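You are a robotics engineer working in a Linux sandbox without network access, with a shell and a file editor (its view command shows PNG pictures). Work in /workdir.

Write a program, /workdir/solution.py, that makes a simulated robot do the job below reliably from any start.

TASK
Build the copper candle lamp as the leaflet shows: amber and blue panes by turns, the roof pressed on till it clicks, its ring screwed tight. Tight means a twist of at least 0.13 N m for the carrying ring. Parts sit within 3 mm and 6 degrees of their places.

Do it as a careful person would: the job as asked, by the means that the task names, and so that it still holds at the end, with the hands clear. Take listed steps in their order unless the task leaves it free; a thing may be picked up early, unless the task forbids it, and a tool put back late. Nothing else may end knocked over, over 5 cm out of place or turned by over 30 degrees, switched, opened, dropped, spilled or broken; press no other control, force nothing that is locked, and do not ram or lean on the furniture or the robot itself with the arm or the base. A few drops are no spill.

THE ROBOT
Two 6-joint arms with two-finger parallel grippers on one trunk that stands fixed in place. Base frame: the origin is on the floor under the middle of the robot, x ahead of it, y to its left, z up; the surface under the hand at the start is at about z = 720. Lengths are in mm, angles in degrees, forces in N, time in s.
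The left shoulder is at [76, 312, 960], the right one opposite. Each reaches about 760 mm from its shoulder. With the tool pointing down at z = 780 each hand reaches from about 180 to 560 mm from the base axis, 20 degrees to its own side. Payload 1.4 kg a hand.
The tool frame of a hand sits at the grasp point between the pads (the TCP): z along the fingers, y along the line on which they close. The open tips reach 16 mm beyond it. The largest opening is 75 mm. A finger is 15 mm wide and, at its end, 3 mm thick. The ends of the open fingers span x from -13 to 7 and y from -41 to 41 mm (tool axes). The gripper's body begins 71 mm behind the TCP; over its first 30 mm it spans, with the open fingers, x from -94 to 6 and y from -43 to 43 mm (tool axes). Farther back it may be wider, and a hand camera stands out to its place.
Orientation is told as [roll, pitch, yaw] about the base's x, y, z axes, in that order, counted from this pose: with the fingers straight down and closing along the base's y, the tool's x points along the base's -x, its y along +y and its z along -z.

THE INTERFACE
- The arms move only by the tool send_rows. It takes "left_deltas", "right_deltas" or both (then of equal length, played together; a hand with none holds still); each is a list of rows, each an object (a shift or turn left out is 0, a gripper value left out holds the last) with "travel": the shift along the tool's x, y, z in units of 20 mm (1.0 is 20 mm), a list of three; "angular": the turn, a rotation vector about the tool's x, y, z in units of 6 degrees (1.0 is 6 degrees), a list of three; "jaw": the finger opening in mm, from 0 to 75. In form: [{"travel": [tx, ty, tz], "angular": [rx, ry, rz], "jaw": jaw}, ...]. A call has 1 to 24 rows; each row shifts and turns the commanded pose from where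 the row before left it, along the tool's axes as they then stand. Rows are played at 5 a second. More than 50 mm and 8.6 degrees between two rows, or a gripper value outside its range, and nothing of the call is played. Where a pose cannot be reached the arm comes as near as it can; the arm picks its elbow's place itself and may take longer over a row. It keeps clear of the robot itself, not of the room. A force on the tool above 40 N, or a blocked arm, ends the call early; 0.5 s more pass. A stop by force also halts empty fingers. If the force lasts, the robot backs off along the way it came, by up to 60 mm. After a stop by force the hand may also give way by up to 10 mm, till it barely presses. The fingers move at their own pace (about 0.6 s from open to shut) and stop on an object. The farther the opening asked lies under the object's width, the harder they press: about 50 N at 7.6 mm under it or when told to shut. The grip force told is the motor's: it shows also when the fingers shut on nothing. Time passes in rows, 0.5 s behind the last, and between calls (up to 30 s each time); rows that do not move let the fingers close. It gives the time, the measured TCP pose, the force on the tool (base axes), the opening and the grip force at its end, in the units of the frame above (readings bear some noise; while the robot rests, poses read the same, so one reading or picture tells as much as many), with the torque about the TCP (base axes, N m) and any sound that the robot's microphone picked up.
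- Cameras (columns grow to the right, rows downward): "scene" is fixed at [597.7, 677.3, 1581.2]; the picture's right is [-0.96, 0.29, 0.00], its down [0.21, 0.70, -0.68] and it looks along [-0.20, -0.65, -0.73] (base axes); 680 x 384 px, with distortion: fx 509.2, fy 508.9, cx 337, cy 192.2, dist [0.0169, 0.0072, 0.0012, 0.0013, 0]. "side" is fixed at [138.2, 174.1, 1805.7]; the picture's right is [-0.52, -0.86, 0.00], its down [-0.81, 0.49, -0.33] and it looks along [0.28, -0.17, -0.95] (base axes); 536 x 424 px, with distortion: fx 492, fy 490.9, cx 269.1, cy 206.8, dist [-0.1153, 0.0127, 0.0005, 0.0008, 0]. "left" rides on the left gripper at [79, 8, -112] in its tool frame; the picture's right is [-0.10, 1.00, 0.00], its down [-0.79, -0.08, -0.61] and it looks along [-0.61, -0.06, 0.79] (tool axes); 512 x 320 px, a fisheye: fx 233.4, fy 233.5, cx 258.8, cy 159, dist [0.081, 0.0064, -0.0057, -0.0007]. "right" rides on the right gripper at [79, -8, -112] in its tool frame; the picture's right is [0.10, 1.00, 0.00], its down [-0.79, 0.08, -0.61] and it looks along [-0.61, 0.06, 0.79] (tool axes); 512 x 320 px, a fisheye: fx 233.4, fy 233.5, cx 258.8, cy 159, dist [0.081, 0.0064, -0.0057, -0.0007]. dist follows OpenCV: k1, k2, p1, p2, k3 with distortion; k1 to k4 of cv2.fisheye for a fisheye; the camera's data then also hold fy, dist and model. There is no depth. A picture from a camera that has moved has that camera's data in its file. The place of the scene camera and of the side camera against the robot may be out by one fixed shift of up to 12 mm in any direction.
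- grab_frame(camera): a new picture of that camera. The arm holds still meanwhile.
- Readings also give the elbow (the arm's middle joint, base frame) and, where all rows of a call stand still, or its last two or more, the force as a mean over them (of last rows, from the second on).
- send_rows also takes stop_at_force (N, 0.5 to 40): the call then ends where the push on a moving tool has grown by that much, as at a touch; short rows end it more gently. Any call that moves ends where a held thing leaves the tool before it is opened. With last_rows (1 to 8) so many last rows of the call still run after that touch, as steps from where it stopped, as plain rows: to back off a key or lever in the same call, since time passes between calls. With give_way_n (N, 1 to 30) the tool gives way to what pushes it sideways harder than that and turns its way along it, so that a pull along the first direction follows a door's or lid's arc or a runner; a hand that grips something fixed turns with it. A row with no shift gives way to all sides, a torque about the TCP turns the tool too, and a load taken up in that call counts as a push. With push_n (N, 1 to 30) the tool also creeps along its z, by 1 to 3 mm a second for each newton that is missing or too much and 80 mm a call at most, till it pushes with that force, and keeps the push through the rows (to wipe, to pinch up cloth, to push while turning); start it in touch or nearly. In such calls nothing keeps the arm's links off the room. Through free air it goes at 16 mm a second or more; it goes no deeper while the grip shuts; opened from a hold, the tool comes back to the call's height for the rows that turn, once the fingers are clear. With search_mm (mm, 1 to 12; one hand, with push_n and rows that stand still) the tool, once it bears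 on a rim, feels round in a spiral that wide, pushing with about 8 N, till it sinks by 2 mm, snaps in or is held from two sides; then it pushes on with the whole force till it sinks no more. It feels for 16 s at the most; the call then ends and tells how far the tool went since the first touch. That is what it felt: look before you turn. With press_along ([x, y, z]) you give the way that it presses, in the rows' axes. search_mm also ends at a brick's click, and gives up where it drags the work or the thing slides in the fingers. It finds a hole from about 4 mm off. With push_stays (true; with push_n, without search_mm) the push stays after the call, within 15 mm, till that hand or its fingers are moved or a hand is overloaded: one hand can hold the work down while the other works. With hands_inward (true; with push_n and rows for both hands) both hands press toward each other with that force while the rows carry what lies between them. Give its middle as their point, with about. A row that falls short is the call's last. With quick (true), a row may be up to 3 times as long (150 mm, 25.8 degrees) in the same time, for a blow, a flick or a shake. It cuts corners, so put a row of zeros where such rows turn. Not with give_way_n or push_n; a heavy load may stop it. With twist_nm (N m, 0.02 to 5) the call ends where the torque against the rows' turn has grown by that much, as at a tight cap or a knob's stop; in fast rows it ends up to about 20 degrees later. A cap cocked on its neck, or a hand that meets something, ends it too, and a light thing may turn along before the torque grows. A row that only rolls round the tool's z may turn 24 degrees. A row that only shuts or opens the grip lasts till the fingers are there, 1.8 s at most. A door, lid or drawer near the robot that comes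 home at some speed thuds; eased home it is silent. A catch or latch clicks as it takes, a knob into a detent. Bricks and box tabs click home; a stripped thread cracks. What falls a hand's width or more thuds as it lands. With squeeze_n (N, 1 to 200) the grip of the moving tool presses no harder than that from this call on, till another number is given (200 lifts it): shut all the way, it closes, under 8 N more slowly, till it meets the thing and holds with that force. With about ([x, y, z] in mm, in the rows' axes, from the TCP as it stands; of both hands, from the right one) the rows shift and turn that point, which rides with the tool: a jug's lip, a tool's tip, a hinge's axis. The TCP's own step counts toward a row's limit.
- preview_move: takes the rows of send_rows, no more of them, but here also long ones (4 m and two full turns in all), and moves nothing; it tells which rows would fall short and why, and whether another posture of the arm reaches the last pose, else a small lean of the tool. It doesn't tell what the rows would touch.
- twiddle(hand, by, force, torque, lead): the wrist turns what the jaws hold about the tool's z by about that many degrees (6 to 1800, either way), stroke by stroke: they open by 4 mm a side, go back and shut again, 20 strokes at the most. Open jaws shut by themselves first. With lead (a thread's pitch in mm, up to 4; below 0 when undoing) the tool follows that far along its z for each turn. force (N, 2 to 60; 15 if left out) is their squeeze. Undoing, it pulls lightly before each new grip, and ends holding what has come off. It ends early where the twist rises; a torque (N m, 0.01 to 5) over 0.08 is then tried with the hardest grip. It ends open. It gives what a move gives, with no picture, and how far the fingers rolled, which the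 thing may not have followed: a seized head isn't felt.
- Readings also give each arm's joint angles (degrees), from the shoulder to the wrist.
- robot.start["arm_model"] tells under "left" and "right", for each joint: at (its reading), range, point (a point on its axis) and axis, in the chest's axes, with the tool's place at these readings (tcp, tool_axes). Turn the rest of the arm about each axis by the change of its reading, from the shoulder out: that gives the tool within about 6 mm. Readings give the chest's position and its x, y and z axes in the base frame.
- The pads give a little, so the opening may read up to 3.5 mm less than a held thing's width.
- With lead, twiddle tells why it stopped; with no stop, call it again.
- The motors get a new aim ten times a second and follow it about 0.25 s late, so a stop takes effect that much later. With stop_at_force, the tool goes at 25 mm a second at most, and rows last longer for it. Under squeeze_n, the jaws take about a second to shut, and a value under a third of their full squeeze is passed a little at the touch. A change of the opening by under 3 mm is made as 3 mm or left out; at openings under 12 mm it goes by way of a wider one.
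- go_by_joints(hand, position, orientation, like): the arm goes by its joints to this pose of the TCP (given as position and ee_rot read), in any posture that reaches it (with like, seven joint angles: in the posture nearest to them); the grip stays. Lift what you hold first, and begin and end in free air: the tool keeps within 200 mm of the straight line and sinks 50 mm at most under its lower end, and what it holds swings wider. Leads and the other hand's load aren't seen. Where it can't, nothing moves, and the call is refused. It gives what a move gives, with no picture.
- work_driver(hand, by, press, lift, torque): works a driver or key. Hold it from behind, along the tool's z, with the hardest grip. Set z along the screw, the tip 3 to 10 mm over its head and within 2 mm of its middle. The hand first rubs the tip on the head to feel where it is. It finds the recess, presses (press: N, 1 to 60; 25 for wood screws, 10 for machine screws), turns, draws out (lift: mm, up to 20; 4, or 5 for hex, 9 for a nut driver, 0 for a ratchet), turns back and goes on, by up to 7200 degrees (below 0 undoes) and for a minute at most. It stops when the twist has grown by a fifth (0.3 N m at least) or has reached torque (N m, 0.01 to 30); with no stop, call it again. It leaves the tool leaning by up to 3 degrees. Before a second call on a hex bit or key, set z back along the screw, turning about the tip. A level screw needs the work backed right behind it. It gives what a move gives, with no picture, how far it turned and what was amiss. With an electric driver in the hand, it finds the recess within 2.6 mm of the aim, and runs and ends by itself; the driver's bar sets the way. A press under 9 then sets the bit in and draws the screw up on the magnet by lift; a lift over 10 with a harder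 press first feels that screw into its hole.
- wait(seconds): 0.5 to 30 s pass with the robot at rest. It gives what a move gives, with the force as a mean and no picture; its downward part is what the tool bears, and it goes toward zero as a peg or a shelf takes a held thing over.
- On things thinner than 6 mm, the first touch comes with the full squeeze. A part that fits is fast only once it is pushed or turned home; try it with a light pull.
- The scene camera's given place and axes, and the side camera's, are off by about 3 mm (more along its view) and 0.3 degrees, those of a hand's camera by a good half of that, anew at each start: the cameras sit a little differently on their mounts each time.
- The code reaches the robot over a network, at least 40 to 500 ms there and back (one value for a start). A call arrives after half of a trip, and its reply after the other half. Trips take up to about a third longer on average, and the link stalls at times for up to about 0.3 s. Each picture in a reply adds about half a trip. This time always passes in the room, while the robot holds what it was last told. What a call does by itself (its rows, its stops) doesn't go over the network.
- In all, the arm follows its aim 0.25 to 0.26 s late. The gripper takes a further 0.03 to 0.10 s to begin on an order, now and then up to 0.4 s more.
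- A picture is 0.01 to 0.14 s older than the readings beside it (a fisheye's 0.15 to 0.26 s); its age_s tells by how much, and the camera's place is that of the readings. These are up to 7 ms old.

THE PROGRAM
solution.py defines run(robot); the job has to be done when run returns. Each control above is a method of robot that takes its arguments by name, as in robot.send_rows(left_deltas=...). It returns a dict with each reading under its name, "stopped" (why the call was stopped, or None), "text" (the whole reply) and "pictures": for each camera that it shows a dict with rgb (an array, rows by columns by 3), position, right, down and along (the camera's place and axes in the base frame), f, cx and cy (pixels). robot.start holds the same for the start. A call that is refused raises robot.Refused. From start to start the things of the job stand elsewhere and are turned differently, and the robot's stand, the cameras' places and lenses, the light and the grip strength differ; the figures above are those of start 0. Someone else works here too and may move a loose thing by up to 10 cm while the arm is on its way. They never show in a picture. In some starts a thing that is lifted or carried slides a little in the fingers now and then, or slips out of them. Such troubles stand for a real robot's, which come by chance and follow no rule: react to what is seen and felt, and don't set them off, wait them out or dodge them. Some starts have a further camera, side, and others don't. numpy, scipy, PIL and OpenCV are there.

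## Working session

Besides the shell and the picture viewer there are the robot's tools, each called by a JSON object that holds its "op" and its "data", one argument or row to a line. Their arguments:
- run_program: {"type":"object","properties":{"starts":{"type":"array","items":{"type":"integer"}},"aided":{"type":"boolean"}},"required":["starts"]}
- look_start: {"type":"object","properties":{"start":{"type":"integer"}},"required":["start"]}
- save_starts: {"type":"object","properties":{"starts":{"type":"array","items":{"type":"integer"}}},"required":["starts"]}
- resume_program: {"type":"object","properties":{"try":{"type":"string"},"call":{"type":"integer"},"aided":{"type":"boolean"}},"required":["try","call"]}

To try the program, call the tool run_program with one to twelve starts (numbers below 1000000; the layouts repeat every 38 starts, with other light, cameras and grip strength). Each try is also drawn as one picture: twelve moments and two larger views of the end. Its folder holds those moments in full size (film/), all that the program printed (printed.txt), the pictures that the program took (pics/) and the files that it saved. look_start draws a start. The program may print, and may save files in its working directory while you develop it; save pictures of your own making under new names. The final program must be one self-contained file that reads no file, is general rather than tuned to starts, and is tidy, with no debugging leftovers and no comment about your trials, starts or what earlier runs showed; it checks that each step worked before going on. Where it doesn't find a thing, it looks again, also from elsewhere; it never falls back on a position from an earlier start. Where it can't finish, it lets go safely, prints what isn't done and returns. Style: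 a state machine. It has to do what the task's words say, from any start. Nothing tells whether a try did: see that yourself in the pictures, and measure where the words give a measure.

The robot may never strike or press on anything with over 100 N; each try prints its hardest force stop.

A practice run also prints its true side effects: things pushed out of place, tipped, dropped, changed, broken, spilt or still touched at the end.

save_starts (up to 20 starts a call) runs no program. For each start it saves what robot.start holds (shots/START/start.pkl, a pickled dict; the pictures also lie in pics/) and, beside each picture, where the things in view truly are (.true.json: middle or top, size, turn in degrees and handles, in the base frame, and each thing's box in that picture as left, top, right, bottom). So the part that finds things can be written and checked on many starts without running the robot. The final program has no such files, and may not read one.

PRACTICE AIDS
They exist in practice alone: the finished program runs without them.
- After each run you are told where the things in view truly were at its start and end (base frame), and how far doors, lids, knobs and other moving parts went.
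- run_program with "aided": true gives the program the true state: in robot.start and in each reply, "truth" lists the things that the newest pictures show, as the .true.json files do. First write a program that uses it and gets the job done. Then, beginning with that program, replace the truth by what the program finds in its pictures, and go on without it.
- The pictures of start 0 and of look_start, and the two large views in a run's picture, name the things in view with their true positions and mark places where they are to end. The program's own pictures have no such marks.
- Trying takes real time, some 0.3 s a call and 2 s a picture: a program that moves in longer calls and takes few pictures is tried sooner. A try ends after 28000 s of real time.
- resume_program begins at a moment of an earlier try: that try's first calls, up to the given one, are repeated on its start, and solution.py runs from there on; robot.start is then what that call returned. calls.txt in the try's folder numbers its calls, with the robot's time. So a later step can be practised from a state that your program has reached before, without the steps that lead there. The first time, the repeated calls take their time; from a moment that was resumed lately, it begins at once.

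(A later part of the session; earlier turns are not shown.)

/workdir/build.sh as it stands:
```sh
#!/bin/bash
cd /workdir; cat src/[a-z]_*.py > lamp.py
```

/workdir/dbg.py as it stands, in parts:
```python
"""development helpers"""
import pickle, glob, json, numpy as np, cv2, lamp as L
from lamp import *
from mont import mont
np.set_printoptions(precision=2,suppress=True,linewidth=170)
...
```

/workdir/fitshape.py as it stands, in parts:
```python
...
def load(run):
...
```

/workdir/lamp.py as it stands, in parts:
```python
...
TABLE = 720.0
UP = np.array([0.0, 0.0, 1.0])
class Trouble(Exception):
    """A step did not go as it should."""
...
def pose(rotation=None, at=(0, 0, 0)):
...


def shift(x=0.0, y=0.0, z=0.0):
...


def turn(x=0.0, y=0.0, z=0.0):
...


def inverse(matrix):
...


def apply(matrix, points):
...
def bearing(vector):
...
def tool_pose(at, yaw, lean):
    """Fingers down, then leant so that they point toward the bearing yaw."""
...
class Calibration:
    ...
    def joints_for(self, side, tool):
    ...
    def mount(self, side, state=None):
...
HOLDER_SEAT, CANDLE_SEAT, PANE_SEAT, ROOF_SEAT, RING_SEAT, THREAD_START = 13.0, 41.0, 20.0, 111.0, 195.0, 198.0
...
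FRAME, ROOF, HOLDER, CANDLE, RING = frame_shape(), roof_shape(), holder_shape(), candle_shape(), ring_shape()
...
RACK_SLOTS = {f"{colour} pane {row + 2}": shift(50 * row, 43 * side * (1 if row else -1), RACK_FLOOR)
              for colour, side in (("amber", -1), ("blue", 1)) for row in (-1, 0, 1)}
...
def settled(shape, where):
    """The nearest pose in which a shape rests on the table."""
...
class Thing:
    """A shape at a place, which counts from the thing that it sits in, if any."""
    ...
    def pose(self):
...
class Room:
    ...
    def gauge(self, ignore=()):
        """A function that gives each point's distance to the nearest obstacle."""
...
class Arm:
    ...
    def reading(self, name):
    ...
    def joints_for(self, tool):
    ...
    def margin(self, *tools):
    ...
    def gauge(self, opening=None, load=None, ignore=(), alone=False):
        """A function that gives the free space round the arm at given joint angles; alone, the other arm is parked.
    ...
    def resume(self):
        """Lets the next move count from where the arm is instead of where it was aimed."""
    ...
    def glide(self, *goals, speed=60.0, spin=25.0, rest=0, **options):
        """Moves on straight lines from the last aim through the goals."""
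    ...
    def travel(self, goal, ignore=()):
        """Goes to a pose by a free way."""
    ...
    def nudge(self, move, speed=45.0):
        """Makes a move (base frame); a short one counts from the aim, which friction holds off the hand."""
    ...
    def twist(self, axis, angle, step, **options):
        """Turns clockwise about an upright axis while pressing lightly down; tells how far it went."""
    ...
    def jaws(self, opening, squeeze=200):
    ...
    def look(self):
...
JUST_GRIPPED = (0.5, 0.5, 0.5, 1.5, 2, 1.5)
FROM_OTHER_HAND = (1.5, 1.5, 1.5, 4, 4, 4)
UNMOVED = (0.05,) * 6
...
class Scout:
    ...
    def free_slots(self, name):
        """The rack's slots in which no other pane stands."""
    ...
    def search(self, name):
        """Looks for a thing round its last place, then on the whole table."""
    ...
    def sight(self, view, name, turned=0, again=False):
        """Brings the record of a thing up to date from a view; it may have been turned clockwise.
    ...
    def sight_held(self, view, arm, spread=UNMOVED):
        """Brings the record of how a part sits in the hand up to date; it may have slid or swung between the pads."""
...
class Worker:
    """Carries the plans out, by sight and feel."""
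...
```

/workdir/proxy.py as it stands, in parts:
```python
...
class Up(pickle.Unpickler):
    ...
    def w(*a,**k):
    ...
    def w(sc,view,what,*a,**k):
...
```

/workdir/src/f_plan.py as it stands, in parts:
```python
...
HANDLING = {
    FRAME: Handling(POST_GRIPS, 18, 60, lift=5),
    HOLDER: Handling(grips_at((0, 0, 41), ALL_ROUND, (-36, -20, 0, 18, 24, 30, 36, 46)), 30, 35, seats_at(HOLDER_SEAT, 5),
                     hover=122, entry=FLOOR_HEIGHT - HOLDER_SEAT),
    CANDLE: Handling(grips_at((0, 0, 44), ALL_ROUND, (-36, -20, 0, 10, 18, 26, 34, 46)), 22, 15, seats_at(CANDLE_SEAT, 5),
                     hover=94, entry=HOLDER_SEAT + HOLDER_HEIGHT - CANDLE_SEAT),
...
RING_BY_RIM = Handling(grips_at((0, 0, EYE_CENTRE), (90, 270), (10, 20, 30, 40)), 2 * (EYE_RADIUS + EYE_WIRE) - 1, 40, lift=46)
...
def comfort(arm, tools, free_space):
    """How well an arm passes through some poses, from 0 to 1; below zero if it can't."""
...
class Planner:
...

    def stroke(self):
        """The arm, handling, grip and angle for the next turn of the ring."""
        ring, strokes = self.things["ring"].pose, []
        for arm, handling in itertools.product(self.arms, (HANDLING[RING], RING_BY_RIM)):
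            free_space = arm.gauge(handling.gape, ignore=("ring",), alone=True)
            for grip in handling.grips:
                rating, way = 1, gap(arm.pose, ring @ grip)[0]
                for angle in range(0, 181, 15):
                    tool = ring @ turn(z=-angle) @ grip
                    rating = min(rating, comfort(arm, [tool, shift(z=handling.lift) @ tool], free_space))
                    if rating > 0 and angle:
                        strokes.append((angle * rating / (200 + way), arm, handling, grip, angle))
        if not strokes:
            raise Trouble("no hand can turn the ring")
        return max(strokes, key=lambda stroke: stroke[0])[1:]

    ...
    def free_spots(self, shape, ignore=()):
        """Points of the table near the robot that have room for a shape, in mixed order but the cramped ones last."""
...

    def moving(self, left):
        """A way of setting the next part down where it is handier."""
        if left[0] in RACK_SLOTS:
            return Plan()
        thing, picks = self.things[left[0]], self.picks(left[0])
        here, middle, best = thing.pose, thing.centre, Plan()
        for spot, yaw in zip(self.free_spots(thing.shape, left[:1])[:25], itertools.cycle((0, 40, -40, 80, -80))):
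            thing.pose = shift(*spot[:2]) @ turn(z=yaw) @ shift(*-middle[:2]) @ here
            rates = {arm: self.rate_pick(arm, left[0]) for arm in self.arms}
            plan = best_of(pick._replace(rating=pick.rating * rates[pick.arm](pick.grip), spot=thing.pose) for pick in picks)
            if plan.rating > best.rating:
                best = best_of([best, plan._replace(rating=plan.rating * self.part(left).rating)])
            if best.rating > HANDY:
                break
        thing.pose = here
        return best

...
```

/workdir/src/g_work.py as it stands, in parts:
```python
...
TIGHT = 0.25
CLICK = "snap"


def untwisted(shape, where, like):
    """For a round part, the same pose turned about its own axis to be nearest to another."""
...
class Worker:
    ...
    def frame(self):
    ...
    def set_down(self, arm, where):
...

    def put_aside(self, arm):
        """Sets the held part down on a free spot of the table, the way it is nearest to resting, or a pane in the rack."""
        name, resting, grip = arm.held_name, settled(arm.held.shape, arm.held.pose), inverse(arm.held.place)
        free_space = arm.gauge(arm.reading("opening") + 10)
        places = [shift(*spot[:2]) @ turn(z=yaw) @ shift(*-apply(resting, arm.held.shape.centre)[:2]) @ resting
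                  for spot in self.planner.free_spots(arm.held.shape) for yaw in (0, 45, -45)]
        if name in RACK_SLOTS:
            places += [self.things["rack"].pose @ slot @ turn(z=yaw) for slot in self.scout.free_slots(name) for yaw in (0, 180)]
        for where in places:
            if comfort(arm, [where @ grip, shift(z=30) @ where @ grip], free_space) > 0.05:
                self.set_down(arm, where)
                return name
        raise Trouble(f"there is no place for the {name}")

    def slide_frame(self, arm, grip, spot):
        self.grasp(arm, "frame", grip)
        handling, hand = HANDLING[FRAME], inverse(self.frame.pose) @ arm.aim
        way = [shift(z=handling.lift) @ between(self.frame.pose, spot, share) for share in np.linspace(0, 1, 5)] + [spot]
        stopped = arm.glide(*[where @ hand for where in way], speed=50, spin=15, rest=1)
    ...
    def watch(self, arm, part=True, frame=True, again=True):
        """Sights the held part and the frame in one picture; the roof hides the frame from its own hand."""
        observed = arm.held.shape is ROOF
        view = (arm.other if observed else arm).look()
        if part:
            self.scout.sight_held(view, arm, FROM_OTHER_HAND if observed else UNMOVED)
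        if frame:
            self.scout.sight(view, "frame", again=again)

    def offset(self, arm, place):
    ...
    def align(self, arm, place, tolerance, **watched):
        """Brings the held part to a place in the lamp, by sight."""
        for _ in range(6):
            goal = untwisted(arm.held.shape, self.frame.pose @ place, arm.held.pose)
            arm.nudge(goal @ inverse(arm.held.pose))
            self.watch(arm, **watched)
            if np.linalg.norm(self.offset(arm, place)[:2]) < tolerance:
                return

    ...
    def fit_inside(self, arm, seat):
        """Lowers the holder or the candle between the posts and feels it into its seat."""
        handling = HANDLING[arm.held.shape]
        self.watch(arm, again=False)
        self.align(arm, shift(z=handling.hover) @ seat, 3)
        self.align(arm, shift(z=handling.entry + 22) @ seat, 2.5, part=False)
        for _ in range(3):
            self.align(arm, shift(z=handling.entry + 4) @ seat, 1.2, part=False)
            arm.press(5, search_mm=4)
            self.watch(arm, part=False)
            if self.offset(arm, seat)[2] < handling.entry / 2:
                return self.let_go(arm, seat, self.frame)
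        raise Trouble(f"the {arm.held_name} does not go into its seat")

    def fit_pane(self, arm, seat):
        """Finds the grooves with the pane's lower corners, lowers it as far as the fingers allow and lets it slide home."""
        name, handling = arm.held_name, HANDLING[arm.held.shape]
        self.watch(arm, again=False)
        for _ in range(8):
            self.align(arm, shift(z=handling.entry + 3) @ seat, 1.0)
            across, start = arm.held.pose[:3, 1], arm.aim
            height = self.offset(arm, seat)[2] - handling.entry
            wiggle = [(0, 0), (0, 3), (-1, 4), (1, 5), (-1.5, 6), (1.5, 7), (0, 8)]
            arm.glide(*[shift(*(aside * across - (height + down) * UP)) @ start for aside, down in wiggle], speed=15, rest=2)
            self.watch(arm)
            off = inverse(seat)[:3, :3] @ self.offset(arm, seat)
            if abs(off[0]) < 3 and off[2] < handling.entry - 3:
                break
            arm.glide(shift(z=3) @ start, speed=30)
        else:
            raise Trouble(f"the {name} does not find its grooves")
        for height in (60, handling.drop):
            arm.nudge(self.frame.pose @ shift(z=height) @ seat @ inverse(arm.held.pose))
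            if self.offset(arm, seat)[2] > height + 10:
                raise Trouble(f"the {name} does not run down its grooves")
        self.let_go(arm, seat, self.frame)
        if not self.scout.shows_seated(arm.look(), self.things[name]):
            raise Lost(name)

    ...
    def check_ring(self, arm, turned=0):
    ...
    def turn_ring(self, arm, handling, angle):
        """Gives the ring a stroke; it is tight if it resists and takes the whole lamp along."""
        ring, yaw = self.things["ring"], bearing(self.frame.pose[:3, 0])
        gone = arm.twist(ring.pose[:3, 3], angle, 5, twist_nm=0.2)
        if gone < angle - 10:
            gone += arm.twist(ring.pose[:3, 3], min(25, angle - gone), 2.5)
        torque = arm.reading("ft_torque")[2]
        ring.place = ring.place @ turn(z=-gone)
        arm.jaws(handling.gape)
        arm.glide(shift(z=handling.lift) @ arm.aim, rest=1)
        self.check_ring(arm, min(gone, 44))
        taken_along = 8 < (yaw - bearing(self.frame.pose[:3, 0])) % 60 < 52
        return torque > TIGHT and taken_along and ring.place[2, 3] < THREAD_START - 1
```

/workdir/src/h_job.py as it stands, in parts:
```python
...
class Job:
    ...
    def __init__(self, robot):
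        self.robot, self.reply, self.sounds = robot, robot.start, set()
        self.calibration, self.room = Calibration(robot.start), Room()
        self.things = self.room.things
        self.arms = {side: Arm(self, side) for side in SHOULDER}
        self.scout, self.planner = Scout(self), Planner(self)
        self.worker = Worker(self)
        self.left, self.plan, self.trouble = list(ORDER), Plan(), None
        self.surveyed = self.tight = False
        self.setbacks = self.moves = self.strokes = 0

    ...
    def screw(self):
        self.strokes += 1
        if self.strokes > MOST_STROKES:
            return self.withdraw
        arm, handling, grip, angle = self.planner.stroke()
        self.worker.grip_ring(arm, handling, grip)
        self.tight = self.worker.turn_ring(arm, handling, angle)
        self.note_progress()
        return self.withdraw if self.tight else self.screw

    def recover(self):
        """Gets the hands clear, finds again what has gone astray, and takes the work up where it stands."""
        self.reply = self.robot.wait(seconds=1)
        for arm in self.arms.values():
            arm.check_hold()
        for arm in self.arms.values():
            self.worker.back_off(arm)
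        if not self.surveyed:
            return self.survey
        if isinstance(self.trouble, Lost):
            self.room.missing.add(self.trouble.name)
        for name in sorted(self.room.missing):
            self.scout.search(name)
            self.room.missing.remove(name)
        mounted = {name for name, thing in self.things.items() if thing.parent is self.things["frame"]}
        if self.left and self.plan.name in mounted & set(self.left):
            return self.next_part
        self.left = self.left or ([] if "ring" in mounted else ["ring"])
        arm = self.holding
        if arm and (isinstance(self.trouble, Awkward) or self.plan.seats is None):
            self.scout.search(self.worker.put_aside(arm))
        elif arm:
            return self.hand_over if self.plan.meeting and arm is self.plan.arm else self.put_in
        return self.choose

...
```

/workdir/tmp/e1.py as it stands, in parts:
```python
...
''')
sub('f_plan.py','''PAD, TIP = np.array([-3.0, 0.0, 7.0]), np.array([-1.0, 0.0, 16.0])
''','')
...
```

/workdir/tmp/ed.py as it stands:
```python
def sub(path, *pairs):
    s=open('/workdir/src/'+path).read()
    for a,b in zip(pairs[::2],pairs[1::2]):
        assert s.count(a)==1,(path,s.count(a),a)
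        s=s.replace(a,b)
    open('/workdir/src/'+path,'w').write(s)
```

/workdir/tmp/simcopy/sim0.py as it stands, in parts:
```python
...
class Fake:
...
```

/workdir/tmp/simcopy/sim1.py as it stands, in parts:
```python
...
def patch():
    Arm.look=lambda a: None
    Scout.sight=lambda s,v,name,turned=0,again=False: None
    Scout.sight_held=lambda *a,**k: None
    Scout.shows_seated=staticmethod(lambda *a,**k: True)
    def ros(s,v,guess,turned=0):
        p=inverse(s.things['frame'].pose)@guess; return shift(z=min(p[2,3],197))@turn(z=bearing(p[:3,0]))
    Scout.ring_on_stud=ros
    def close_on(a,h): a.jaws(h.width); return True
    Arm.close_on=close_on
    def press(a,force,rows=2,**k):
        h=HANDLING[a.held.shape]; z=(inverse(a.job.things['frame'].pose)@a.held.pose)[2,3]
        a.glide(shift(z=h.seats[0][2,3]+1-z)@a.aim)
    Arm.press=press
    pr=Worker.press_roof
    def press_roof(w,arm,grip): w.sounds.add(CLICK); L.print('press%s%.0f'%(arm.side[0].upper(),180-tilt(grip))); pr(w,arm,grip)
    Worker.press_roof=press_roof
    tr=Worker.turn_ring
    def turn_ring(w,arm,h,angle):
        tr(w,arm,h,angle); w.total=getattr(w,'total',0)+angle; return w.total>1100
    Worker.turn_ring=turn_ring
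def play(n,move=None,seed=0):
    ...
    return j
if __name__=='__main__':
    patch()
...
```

```bash
cd /workdir && cut -c1-220 runs/037_start41/log.txt; python3 pic.py 037 5 1 150,60,370,260 1 3 5 7 9 11 13 15 17
```

```text
[0] left 36.1 [377.5 33.4 963.8 yaw 178.7 tilt 136.0] [0.03, 0.03, -0.01]
[0] right 35.0 [280.6 -243.2 1029.2 yaw -167.2 tilt 172.5] [0.01, -0.02, 0.01]
[2]   twist (7.5, 2.5) gone 6.5 [-3.3, -1.1, 8.7] [0.24, 0.0, 0.25]
[3] gone 6.5 (36.1, 34.9, [-3.3, -1.1, 8.7], [0.24, 0.0, 0.25]) [391.0, 48.0, 780.0] y113.0 t0 [391.0, 48.0, 940.0] y78.0 t0 None
[4]   twist (7.5, 2.5) gone 6.8 [-4.3, 2.9, 3.3] [0.0, -0.01, 0.2]
[5] gone 6.8 (35.7, 35.0, [-4.3, 2.9, 3.3], [0.0, -0.01, 0.2]) [391.0, 48.0, 780.0] y113.0 t0 [391.0, 48.0, 940.0] y75.0 t0 None
[6]   twist (7.5, 2.5) gone 8.3 [-0.7, -0.1, 5.7] [0.19, -0.01, 0.1]
[7] gone 8.3 (35.3, 31.2, [-0.7, -0.1, 5.7], [0.19, -0.01, 0.1]) [391.0, 48.0, 780.0] y113.0 t0 [391.0, 48.0, 940.0] y75.0 t0 None
[8]   twist (7.5, 2.5) gone 8.9 [-3.2, 1.9, 3.4] [0.11, -0.03, -0.22]
[9] gone 8.9 (33.1, 31.3, [-3.2, 1.9, 3.4], [0.11, -0.03, -0.22]) [391.0, 48.0, 780.0] y113.0 t0 [391.0, 48.0, 940.0] y78.0 t0 None
[10]   STOP stopped in row 3 (left hand): the held thing left the tool; the commanded pose is now the measured one
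[10]   twist (7.5, 2.5) gone 7.2 [-0.1, -0.2, 1.2] [0.37, -0.38, 0.04]
[11] gone 7.2 (6.5, 27.6, [-0.1, -0.2, 1.2], [0.37, -0.38, 0.04]) [391.0, 48.0, 780.0] y113.0 t0 [391.0, 48.0, 940.0] y138.0 t0 None
[12]   twist (7.5, 2.5) gone 7.6 [-6.0, 3.6, 7.2] [0.52, -0.47, 0.12]
[13] gone 7.6 (6.1, 36.2, [-6.0, 3.6, 7.2], [0.52, -0.47, 0.12]) [391.0, 46.0, 781.0] y115.0 t0 [392.0, 47.0, 941.0] y130.0 t1 None
[14]   twist (7.5, 2.5) gone 7.5 [-4.4, 2.2, 4.4] [0.37, -0.52, 0.08]
[15] gone 7.5 (6.1, 35.8, [-4.4, 2.2, 4.4], [0.37, -0.52, 0.08]) [392.0, 44.0, 781.0] y116.0 t1 [395.0, 46.0, 942.0] y122.0 t1 None
[16]   twist (7.5, 2.5) gone 7.3 [-6.1, 3.3, 5.2] [0.53, -0.56, 0.12]
[17] gone 7.3 (6.1, 36.5, [-6.1, 3.3, 5.2], [0.53, -0.56, 0.12]) [392.0, 43.0, 782.0] y118.0 t1 [396.0, 44.0, 942.0] y115.0 t1 None
```

View /workdir/tmp/m.png

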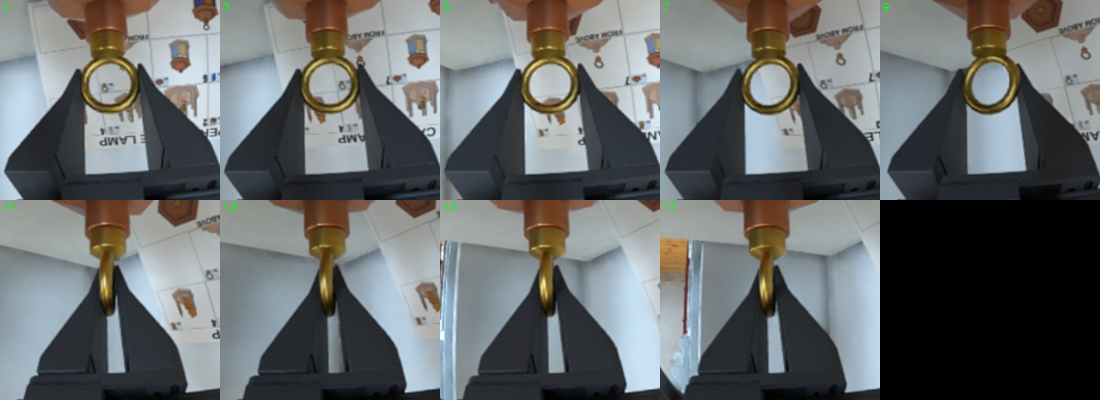

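```bash
cd /workdir
cd tmp && cat > e3.py <<'EOF'
from ed import sub
sub('f_plan.py',
'''    def stroke(self):
        """The arm, handling, grip and angle for the next turn of the ring."""
        ring, strokes = self.things["ring"].pose, []
        for arm, handling in itertools.product(self.arms, (HANDLING[RING], RING_BY_RIM)):
''','''    def stroke(self, snug):
        """The arm, handling, grip and angle for the next turn of the ring; a snug one would slip in a grip on its rim."""
        ring, strokes = self.things["ring"].pose, []
        for arm, handling in itertools.product(self.arms, [HANDLING[RING]] + [RING_BY_RIM] * (not snug)):
''',
'''                    if rating > 0 and angle:
''','''                    if rating > 0 and angle >= 30:
''')
sub('g_work.py',
'''        """Gives the ring a stroke; it is tight if it resists and takes the whole lamp along."""
        ring, yaw = self.things["ring"], bearing(self.frame.pose[:3, 0])
        gone = arm.twist(ring.pose[:3, 3], angle, 5, twist_nm=0.2)
        if gone < angle - 10:
            gone += arm.twist(ring.pose[:3, 3], min(25, angle - gone), 2.5)
        torque = arm.reading("ft_torque")[2]
        ring.place = ring.place @ turn(z=-gone)
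        arm.jaws(handling.gape)
        arm.glide(shift(z=handling.lift) @ arm.aim, rest=1)
        self.check_ring(arm, min(gone, 44))
        taken_along = 8 < (yaw - bearing(self.frame.pose[:3, 0])) % 60 < 52
        return torque > TIGHT and taken_along and ring.place[2, 3] < THREAD_START - 1
''','''        """Gives the ring a stroke; tells whether it is snug, as it resists, and tight, as it takes the whole lamp along."""
        ring, yaw = self.things["ring"], bearing(self.frame.pose[:3, 0])
        gone = arm.twist(ring.pose[:3, 3], angle, 5, twist_nm=0.2)
        snug = bool(arm.job.reply["stopped"])
        if gone < angle - 10 and handling is not RING_BY_RIM:
            gone += arm.twist(ring.pose[:3, 3], min(25, angle - gone), 2.5)
        torque = arm.reading("ft_torque")[2]
        ring.place = ring.place @ turn(z=-gone)
        arm.jaws(handling.gape)
        arm.glide(shift(z=handling.lift) @ arm.aim, rest=1)
        self.check_ring(arm, min(gone, 44))
        taken_along = 8 < (yaw - bearing(self.frame.pose[:3, 0])) % 60 < 52
        return snug, handling is not RING_BY_RIM and torque > TIGHT and taken_along and ring.place[2, 3] < THREAD_START - 1
''',
# align
'''        """Brings the held part to a place in the lamp, by sight."""
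        for _ in range(6):
            goal = untwisted(arm.held.shape, self.frame.pose @ place, arm.held.pose)
            arm.nudge(goal @ inverse(arm.held.pose))
''','''        """Brings the held part to a place in the lamp, by sight; only the first move may go down."""
        for attempt in range(6):
            goal = untwisted(arm.held.shape, self.frame.pose @ place, arm.held.pose)
            too_high = max(arm.held.pose[2, 3] - goal[2, 3], 0) if attempt else 0
            arm.nudge(shift(z=too_high) @ goal @ inverse(arm.held.pose))
''',
'''        if part:
            self.scout.sight_held(view, arm, FROM_OTHER_HAND if observed else UNMOVED)
        if frame:
''','''        if part and self.scout.sight_held(view, arm, FROM_OTHER_HAND if observed else UNMOVED).match < 0.2:
            raise Trouble(f"the {arm.held_name} does not show as it was held")
        if frame:
''',
'''        self.watch(arm, again=False)
        self.align(arm, shift(z=handling.hover) @ seat, 3)
''','''        self.watch(arm, part=False, again=False)
        self.align(arm, shift(z=handling.hover) @ seat, 3, part=False)
''',
'''        for _ in range(8):
            self.align(arm, shift(z=handling.entry + 3) @ seat, 1.0)
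            across, start = arm.held.pose[:3, 1], arm.aim
            height = self.offset(arm, seat)[2] - handling.entry
            wiggle = [(0, 0), (0, 3), (-1, 4), (1, 5), (-1.5, 6), (1.5, 7), (0, 8)]
            arm.glide(*[shift(*(aside * across - (height + down) * UP)) @ start for aside, down in wiggle], speed=15, rest=2)
            self.watch(arm)
            off = inverse(seat)[:3, :3] @ self.offset(arm, seat)
            if abs(off[0]) < 3 and off[2] < handling.entry - 3:
                break
            arm.glide(shift(z=3) @ start, speed=30)
        else:
''','''        for beside in (0, 0, 1.2, -1.2, 0, 0):
            self.align(arm, shift(z=handling.entry + 5) @ seat @ shift(x=beside), 1.0)
            start = arm.aim
            if all(self.probe_grooves(arm, seat, way) for way in (WIGGLE, [(0, 15)])):
                break
            arm.glide(start, shift(z=8) @ start, speed=30, rest=1)
            self.watch(arm)
        else:
''',
'''    def fit_pane(self, arm, seat):
''','''    def probe_grooves(self, arm, seat, way):
        """Moves a pane by (aside, depth) steps, counted from the posts' tops; tells whether it has followed them in."""
        entry, across = HANDLING[arm.held.shape].entry, arm.held.pose[:3, 1]
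        height = self.offset(arm, seat)[2] - entry
        arm.glide(*[shift(*(aside * across - (height + depth) * UP)) @ arm.aim for aside, depth in way], speed=15, rest=2)
        self.watch(arm)
        beside, _, height = inverse(seat)[:3, :3] @ self.offset(arm, seat)
        return abs(beside) < 3 and entry - height > 0.75 * way[-1][1] - 2

    def fit_pane(self, arm, seat):
''',
'''CLICK = "snap"
''','''CLICK = "snap"
WIGGLE = [(0, 0), (0, 2), (-1, 3), (1, 4), (-1.5, 5), (1.5, 6), (0, 6)]
''',
# inspect
'''    def put_aside(self, arm):
        """Sets the held part down on a free spot of the table, the way it is nearest to resting, or a pane in the rack."""
        name, resting, grip = arm.held_name, settled(arm.held.shape, arm.held.pose), inverse(arm.held.place)
        free_space = arm.gauge(arm.reading("opening") + 10)
        places = [shift(*spot[:2]) @ turn(z=yaw) @ shift(*-apply(resting, arm.held.shape.centre)[:2]) @ resting
                  for spot in self.planner.free_spots(arm.held.shape) for yaw in (0, 45, -45)]
        if name in RACK_SLOTS:
            places += [self.things["rack"].pose @ slot @ turn(z=yaw) for slot in self.scout.free_slots(name) for yaw in (0, 180)]
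        for where in places:
            if comfort(arm, [where @ grip, shift(z=30) @ where @ grip], free_space) > 0.05:
                self.set_down(arm, where)
                return name
        raise Trouble(f"there is no place for the {name}")
''','''    def put_aside(self, arm):
        """Sets a held pane in the rack, or else the part on a free spot of the table, the way it is nearest to resting."""
        name, rack = arm.held_name, self.things["rack"]
        slots = [slot @ turn(z=yaw) for slot in self.scout.free_slots(name) for yaw in (0, 180)] if name in RACK_SLOTS else []
        where = self.planner.free_place(arm, settled(arm.held.shape, arm.held.pose), [rack.pose @ slot for slot in slots])
        if where is None:
            raise Trouble(f"there is no place for the {name}")
        self.set_down(arm, where)
        return name

    def inspect(self, arm):
        """Looks at the held part anew, with the bare table behind it."""
        lowest = apply(arm.held.pose, arm.held.shape.hull)[:, 2].min()
        where = self.planner.free_place(arm, shift(z=TABLE + 60 - lowest) @ arm.held.pose)
        if where is not None:
            arm.travel(where @ inverse(arm.held.place))
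            self.scout.sight_held(arm.look(), arm, JUST_GRIPPED)
''')
sub('f_plan.py',
'''    def moving(self, left):
''','''    def free_place(self, arm, like, first=()):
        """A pose over a free spot, as high and as tilted as another, to which an arm can bring its part; None if there is none."""
        shape, grip, free_space = arm.held.shape, inverse(arm.held.place), arm.gauge(arm.reading("opening") + 10)
        places = [shift(*spot[:2]) @ turn(z=yaw) @ shift(*-apply(like, shape.centre)[:2]) @ like
                  for spot in self.free_spots(shape) for yaw in (0, 45, -45)]
        return next((where for where in [*first, *places]
                     if comfort(arm, [where @ grip, shift(z=30) @ where @ grip], free_space) > 0.05), None)

    def moving(self, left):
''')
sub('h_job.py',
'''self.surveyed = self.tight = False''','''self.surveyed = self.snug = self.tight = False''',
'''self.planner.stroke()''','''self.planner.stroke(self.snug)''',
'''self.tight = self.worker.turn_ring''','''self.snug, self.tight = self.worker.turn_ring''',
'''        elif arm:
''','''        elif arm:
            self.worker.inspect(arm)
''')
EOF
python3 e3.py && cd .. && ./build.sh && python3 - <<'EOF'
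import re,glob,collections,numpy as np
D=collections.defaultdict(list)
for f in glob.glob('/workdir/runs/03[15]*/log.txt'):
    for l in open(f):
        m=re.search(r'see held (\w+)[^/]*? (\d\.\d\d)/(\d\.\d\d)',l)
        if m: D[m[1]].append((float(m[2]),float(m[3])))
for k,v in D.items():
    v=np.array(v); print(k,len(v),np.percentile(v[:,0],[0,1,2,5,10,25,50]).round(2),np.percentile(v[:,1],[0,5,50]).round(2))
EOF
```

```text
holder 54 [0.5  0.51 0.53 0.61 0.63 0.68 0.76] [0.67 0.7  0.74]
candle 59 [0.28 0.3  0.32 0.41 0.53 0.63 0.77] [0.44 0.47 0.53]
amber 271 [0.   0.02 0.02 0.24 0.49 0.73 0.87] [0.8  0.82 0.85]
blue 216 [0.53 0.57 0.58 0.62 0.72 0.84 0.91] [0.75 0.82 0.85]
roof 110 [0.44 0.45 0.5  0.7  0.72 0.75 0.81] [0.54 0.57 0.63]
ring 140 [0.39 0.4  0.43 0.53 0.59 0.68 0.75] [0.35 0.42 0.54]
```

```bash
cd /workdir/tmp && cat > e4.py <<'EOF'
from ed import sub
sub('f_plan.py','def free_place(self, arm, like, first=()):','def free_place(self, arm, like, further=()):','[*first, *places]','[*places, *further]')
sub('g_work.py','''        """Sets a held pane in the rack, or else the part on a free spot of the table, the way it is nearest to resting."""
''','''        """Sets the held part down on a free spot of the table, the way it is nearest to resting, or a pane in the rack."""
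''')
EOF
python3 e4.py; cd ..; ./build.sh; python3 - <<'EOF'
s=open('/workdir/sim1.py').read()
s=s.replace("Scout.sight_held=lambda *a,**k: None","Scout.sight_held=lambda *a,**k: type('S',(),{'match':1})")
s=s.replace("return w.total>1100","return w.total>1000,w.total>1100")
open('/workdir/sim1.py','w').write(s)
s=open('/workdir/proxy.py').read()
open('/workdir/proxy.py','w').write(s)
EOF
(python3 sim1.py 13 27 28 > tmp/s1.txt &  python3 sim1.py 34 32 24 > tmp/s2.txt; wait); cat tmp/s1.txt tmp/s2.txt | cut -c1-900
```

```text
13  hrR0.42 ceL1.00 a3L0.38 a1L0.38 a2L0.38 b2L0.38 b1L0.38 b3L0.38 rfR1.00 !pressR10 rgR0.67* !Setback: the right arm finds no free way !Setback: the right hand finds no place to watch from !The lamp is built. strokes 12 rows 1915 21s
27  hrL0.37 ceL1.00 a2L0.38 a3L0.38 a1L0.38 b3L0.40 b1L0.40 b2L0.40 rfR0.91 !pressL17 MOVE:rgR0.10 rgR0.67* !Setback: the right hand finds no place to watch from !Setback: the right hand finds no place to watch from !Setback: the right hand finds no place to watch from !Setback: the right hand finds no place to watch from !Setback: the right hand finds no place to watch from !Setback: the right hand finds no place to watch from !Setback: the right hand finds no place to watch from !Not done: the ring is not put in; the ring is not screwed tight strokes 0 rows 1398 32s
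28  hrR0.48 ceL1.00 a3L0.33 a1L0.33 a2L0.33 b2L0.33 b3L0.33 b1L0.33 rfR0.72 !pressR17 rgR0.44* !Setback: the right hand finds no place to watch from !Setback: the right hand finds no place to watch from !Setback: the right hand finds no place to watch from !Setback: the right hand finds no place to watch from !Setback: the right hand finds no place to watch from !Setback: the right hand finds no place to watch from !Setback: the right hand finds no place to watch from !Not done: the ring is not put in; the ring is not screwed tight strokes 0 rows 1332 15s
34  SLIDE:feL0.39 hrR0.39 ceL1.00 a3L0.34 a2L0.34 a1L0.34 b2L0.34 b1L0.34 b3L0.34 rfR0.93 !pressL17 rgR0.46* !Setback: the right hand finds no place to watch from !Setback: the right hand finds no place to watch from !Setback: the right hand finds no place to watch from !Setback: the right hand finds no place to watch from !Setback: the right hand finds no place to watch from !Setback: the right hand finds no place to watch from !Setback: the right hand finds no place to watch from !Not done: the ring is not put in; the ring is not screwed tight strokes 0 rows 1333 17s
32  hrR0.49 ceL0.99 SLIDE:feR0.42 a2L0.42 a3L0.42 a1L0.42 b3L0.46 b2L0.46 b1L0.46 rfR0.99 !pressL17 !Setback: no hand can put the ring in !Setback: no hand can put the ring in !Setback: no hand can put the ring in !Setback: no hand can put the ring in !Setback: no hand can put the ring in !Setback: no hand can put the ring in !Setback: no hand can put the ring in !Not done: the ring is not put in; the ring is not screwed tight strokes 0 rows 961 17s
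24  hrR0.49 ceL1.00 SLIDE:feR0.45 a2L0.45 a3L0.45 a1L0.45 b1L0.47 b2L0.47 b3L0.47 rfR1.00 !pressL10 rgR0.65* !Setback: the left arm can't reach along its line !The lamp is built. strokes 13 rows 1950 22s
```

```bash
cd /workdir && cat > t64.py <<'EOF'
from sim1 import *
import proxy
from proxy import snapshot,restore,Pk,Up
patch()
class Halt(Exception): pass
import os
def upto_ring(n):
    """job state just before the ring is chosen"""
    f='tmp/ring_%d.pkl'%n
    if not os.path.exists(f):
        g=Job.choose
        def choose(j):
            if j.left==['ring']:
                st=dict(things={k:(v.shape is ROOFED_FRAME,v.pose,v.parent is not None) for k,v in j.things.items()},room={k:v for k,v in vars(j.room).items() if k!='things'},o={k:v for k,v in j.robot.o.items() if k!='pictures'})
                pickle.dump(st,open(f,'wb')); raise Halt
            return g(j)
        Job.choose=choose
        try: play(n)
        except Halt: pass
        Job.choose=g
    st=pickle.load(open(f,'rb')); fk=Fake(n); j=Job(fk); fk.o.update(st['o']); j.reply=dict(fk.o); vars(j.room).update(st['room'])
    for k,(roofed,T,inside) in st['things'].items():
        if not inside: j.things[k]=Thing(ROOFED_FRAME if roofed else SHAPES[k],T)
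    for a in j.arms.values(): a.resume()
    j.left=['ring']; j.surveyed=True
    return j
if __name__=='__main__':
    L.print=lambda *a: None
    for n in map(int,sys.argv[1:]): upto_ring(n)
EOF
(python3 t64.py $(seq 0 18) > tmp/s1.txt 2>&1 &  python3 t64.py $(seq 19 37) > tmp/s2.txt 2>&1; wait); cat tmp/s1.txt tmp/s2.txt | cut -c1-300; ls tmp/ring_* | wc -l
```

```text
Traceback (most recent call last):
  File "/workdir/t64.py", line 29, in <module>
    for n in map(int,sys.argv[1:]): upto_ring(n)
                                    ~~~~~~~~~^^^
  File "/workdir/t64.py", line 18, in upto_ring
    try: play(n)
         ~~~~^^^
  File "/workdir/sim1.py", line 66, in play
    t=time.time(); j.run()
                   ~~~~~^^
  File "/workdir/lamp.py", line 1969, in run
    state = state()
  File "/workdir/proxy.py", line 89, in w
    f(*a,**k); return g(*a,**k)
                      ~^^^^^^^^
  File "/workdir/lamp.py", line 2027, in put_in
    fit.get(arm.held.shape, worker.fit_pane)(arm, worker.carry(arm, self.plan.seats))
    ~~~~~~~~~~~~~~~~~~~~~~~~~~~~~~~~~~~~~~~~^^^^^^^^^^^^^^^^^^^^^^^^^^^^^^^^^^^^^^^^^
  File "/workdir/lamp.py", line 1802, in fit_inside
    self.watch(arm, part=False, again=False)
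    ~~~~~~~~~~^^^^^^^^^^^^^^^^^^^^^^^^^^^^^^
  File "/workdir/proxy.py", line 56, in w
    r=g(*a,**k); f(r,*a,**k); return r
                 ~^^^^^^^^^^
  File "/workdir/proxy.py", line 101, in <lambda>
    after(Worker,'watch',lambda r,j,arm,*a,**k: log('  rel',xyz(rel(j,arm)),'F',arm.reading('force'),'lag',(arm.pose-arm.aim)[:3,3].round(1),'true',truerel(arm.held_name)))
                                                                                                                                                    ~~~~~~~^^^^^^^^^^^^^^^
  File "/workdir/proxy.py", line 76, in truerel
    f=P.truth.get('copper frame'); t=P.truth.get(NAMES.get(name,name.rsplit(' ',1)[0]))
      ^^^^^^^
AttributeError: 'NoneType' object has no attribute 'truth'
Traceback (most recent call last):
  File "/workdir/t64.py", line 29, in <module>
    for n in map(int,sys.argv[1:]): upto_ring(n)
                                    ~~~~~~~~~^^^
  File "/workdir/t64.py", line 18, in upto_ring
    try: play(n)
         ~~~~^^^
  File "/workdir/sim1.py", line 66, in play
    t=time.time(); j.run()
                   ~~~~~^^
  File "/workdir/lamp.py", line 1969, in run
    state = state()
  File "/workdir/proxy.py", line 89, in w
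    f(*a,**k); return g(*a,**k)
                      ~^^^^^^^^
  File "/workdir/lamp.py", line 2027, in put_in
    fit.get(arm.held.shape, worker.fit_pane)(arm, worker.carry(arm, self.plan.seats))
    ~~~~~~~~~~~~~~~~~~~~~~~~~~~~~~~~~~~~~~~~^^^^^^^^^^^^^^^^^^^^^^^^^^^^^^^^^^^^^^^^^
  File "/workdir/lamp.py", line 1802, in fit_inside
    self.watch(arm, part=False, again=False)
    ~~~~~~~~~~^^^^^^^^^^^^^^^^^^^^^^^^^^^^^^
  File "/workdir/proxy.py", line 56, in w
    r=g(*a,**k); f(r,*a,**k); return r
                 ~^^^^^^^^^^
  File "/workdir/proxy.py", line 101, in <lambda>
    after(Worker,'watch',lambda r,j,arm,*a,**k: log('  rel',xyz(rel(j,arm)),'F',arm.reading('force'),'lag',(arm.pose-arm.aim)[:3,3].round(1),'true',truerel(arm.held_name)))
                                                                                                                                                    ~~~~~~~^^^^^^^^^^^^^^^
  File "/workdir/proxy.py", line 76, in truerel
    f=P.truth.get('copper frame'); t=P.truth.get(NAMES.get(name,name.rsplit(' ',1)[0]))
      ^^^^^^^
AttributeError: 'NoneType' object has no attribute 'truth'
0ls: cannot access 'tmp/ring_*': No such file or directory
```

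```bash
cd /workdir && sed -i '/^import proxy/d; /^from proxy/d' t64.py && (python3 t64.py $(seq 0 18) > tmp/s1.txt 2>&1 &  python3 t64.py $(seq 19 37) > tmp/s2.txt 2>&1; wait); cat tmp/s1.txt tmp/s2.txt | tail -5 | cut -c1-300; ls tmp/ring_* | wc -l
cat > t65.py <<'EOF'
from t64 import *
for n in range(38):
    j=upto_ring(n); fr=j.things['frame'].pose; cover=''
    j.things['ring_']=j.things.pop('ring')
    for yaw in range(0,180,10):
        j.things['ring']=Thing(RING,inverse(fr)@shift(fr[0,3],fr[1,3],TABLE+RING_SEAT)@turn(z=yaw),j.things['frame'])
        try: a,h,g,ang=j.planner.stroke(True); cover+=a.side[0].upper() if ang>=60 else a.side[0]
        except Trouble: cover+='.'
    print(n,fr[:2,3].round(),cover,end=' | ' if n%3<2 else '\n',flush=True)
EOF
python3 t65.py
```

```text
38
0 [383.  48.] LLLLLRRRRRRRllLLLL | 1 [446.  -5.] LLrrRRRRRRRllllLLL | 2 [383.  64.] LLLLLRRRRRRRllLLLL
3 [381.  64.] LLLLLRRRRRRRllLLLL | 4 [330.   8.] LLLLrRRRRRRRlLLLLL | 5 [333.  -0.] LLLLRRRRRRRRlLLLLL
6 [345.  73.] LLLLLLLRRRRRllLLLL | 7 [433.  48.] LLLLLRRRRRRllllLLL | 8 [433.  56.] LLLLLRRRRRRllllLLL
9 [391.  80.] LLLLLLRRRRRRllLLLL | 10 [406. -14.] LLrrRRRRRRRRllLLLL | 11 [433.  -8.] LLrrRRRRRRRRllLLLL
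12 [364.  62.] LLLLLLRRRRRRllLLLL | 13 [322.  -3.] LLLrRRRRRRRRRRLLLL | 14 [383.  64.] LLLLLRRRRRRRllLLLL
15 [433.  48.] LLLLLRRRRRRllllLLL | 16 [379.  42.] LLLLLRRRRRRRllLLLL | 17 [433.  48.] LLLLLRRRRRRllllLLL
18 [373.  56.] LLLLLRRRRRRRllLLLL | 19 [433.  56.] LLLLLRRRRRRllllLLL | 20 [383.  64.] LLLLLRRRRRRRllLLLL
21 [383.  48.] LLLLLRRRRRRRllLLLL | 22 [365.  48.] LLLLLRRRRRRRllLLLL | 23 [341.  16.] LLLLrRRRRRRRlLLLLL
24 [383.  24.] LLLLrRRRRRRRllLLLL | 25 [389.  72.] LLLLLRRRRRRRllLLLL | 26 [381.  64.] LLLLLRRRRRRRllLLLL
27 [486.  77.] LLLLLrrR....llllLL | 28 [431. -26.] LLrrRRRRRRRRllLLLL | 29 [383.  32.] LLLLrRRRRRRRllLLLL
30 [383.  56.] LLLLLRRRRRRRllLLLL | 31 [433.  -0.] LLLLRRRRRRRlllLLLL | 32 [437.  40.] LLLLrRRRRRRllllLLL
33 [383.  64.] LLLLLRRRRRRRllLLLL | 34 [487.  48.] LLLLrrRRR...llllLL | 35 [333.   8.] LLLLrRRRRRRRlLLLLL
36 [330.   8.] LLLLrRRRRRRRlLLLLL | 37 [389.  80.] LLLLLLRRRRRRllLLLL | 
```

```bash
cd /workdir && cat > t66.py <<'EOF'
from t64 import *
L.print=lambda *a: None
class Stop(Exception): pass
def po(arm,target,leans):
    ob=arm.other; line=bearing(target-SHOULDER[ob.side]); fs=ob.gauge(); out=[]
    print(n,arm.side,xyz(arm.pose),'hand yaw %.0f'%bearing(-arm.pose[:3,0]),'line %.0f'%line,'right',round(ob.job.room.right))
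    for d in (220,260,310,370):
        it=ob.job.calibration.mount(ob.side)[:3,3]+d*np.array([-0.35,0,0.937])
        for lean in (5,15,25,35,45,55,65):
            row=''
            for yaw in range(-90,91,15):
                t=tool_pose(target,line+yaw,lean)@shift(*-it); m=ob.margin(t)
                row+='   .' if m<3 else '%4.0f'%fs(ob.joints_for(t))
            if row.strip(' .'): print('  ',d,'%2d'%lean,row)
    raise Stop
Worker.post_observer=staticmethod(po)
for n in map(int,sys.argv[1:]):
    j=upto_ring(n); s=j.choose
    try:
        while s: s=s()
    except Stop: pass
EOF
python3 t66.py 28 13
```

```text
28 left [424.5 -25.0 982.4 yaw 176.0 tilt 140.0] hand yaw -4 line 36 right -305
   220 15    .   .   .   . -55 -49 -50 -50 -54   .   .   .   .
   220 25    .   . -50 -56 -60 -54 -49 -59 -56 -53 -51   .   .
   220 35    .   . -57 -57 -59 -55 -57 -56 -45 -41 -39   .   .
   220 45    .   . -68 -47 -49 -40 -33 -30 -25 -21 -23   .   .
   220 55    .   . -48 -48 -51 -41 -25 -18 -10  -8  -4   .   .
   220 65    .   . -40 -53 -53 -39 -11   0   1  -6 -12   .   .
   260 15    .   .   .   .   .   . -56   .   .   .   .   .   .
   260 25    .   .   . -66 -66 -52 -59 -44 -41 -34   .   .   .
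   260 35    .   . -59 -61 -59 -53 -47 -33 -23 -14 -11   .   .
   260 45    .   . -52 -32 -30 -29 -18  -7   0  -1  -5   .   .
   260 55    .   . -49 -32 -31 -29   0   0   0  -9 -15   .   .
   260 65    .   . -29 -29 -31 -28   8  12 -11 -20 -23   .   .
   310 25    .   .   .   . -45 -42 -42 -29 -17   .   .   .   .
   310 35    .   .   . -44 -38 -38 -31 -11   0  -3   .   .   .
   310 45    .   .   . -36 -34 -17   0   0 -10 -30   .   .   .
   310 55    .   .   . -29 -27 -13  22   7 -27 -48   .   .   .
   310 65    .   .   .  -5  -4   6  18  -3 -35 -58   .   .   .
   370 25    .   .   .   .   . -26  -2   0   .   .   .   .   .
   370 35    .   .   .   . -14   0   0  11 -30   .   .   .   .
   370 45    .   .   .  -4   2  18  34 -14 -60 -84   .   .   .
   370 55    .   .   .  12  23  35   5 -32 -80-106   .   .   .
   370 65    .   .   .  22  22  23   0 -40 -90-120   .   .   .
13 left [316.0 -1.2 982.8 yaw 162.0 tilt 140.0] hand yaw -18 line 49 right -313
   220 15    .   . -55 -48 -47 -50 -53 -52 -55 -56 -59 -55   .
   220 25    . -54 -60 -57 -48 -57 -58 -53 -53 -45 -46 -46   .
   220 35    . -56 -61 -55 -54 -59 -49 -41 -41 -38 -39 -35   .
   220 45    .   . -49 -46 -34 -28 -25 -23 -24 -21 -18   .   .
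   220 55    .   . -46 -50 -30 -19 -11  -8  -7  -7  -3   .   .
   220 65    .   . -47 -49 -16   0   5  10  15  12   8   .   .
   260 15    .   .   . -56 -59 -50 -42 -46 -43 -40   .   .   .
   260 25    .   . -68 -56 -61 -48 -41 -36 -31 -23 -22   .   .
   260 35    .   . -55 -56 -51 -36 -26 -16 -13  -9 -12   .   .
   260 45    .   . -32 -34 -18 -11   0   0   1  -2   7   .   .
   260 55    .   . -34 -34  -5   0   9  21  18   9   6   .   .
   260 65    .   . -34 -35  -2  14  14  17   6  -2  -2   .   .
   310 25    .   .   . -42 -46 -33 -21  -7   0  -3   .   .   .
   310 35    .   .   . -44 -35 -17   0   0  14  21   .   .   .
   310 45    .   .   . -27   0   0  13  27   3  -2   .   .   .
   310 55    .   .   . -22  13  33   0  11 -15 -21   .   .   .
   310 65    .   .   .   1  17  18   0   2 -24 -30   .   .   .
   370 25    .   .   .   .   .   0   0  16   .   .   .   .   .
   370 35    .   .   .   .   0  10  28   7 -18   .   .   .   .
   370 45    .   .   .   .  30  27   8 -22 -50   .   .   .   .
   370 55    .   .   .   .  57   9   0 -17 -72   .   .   .   .
   370 65    .   .   .   .  22   7   . -23 -86   .   .   .   .
```

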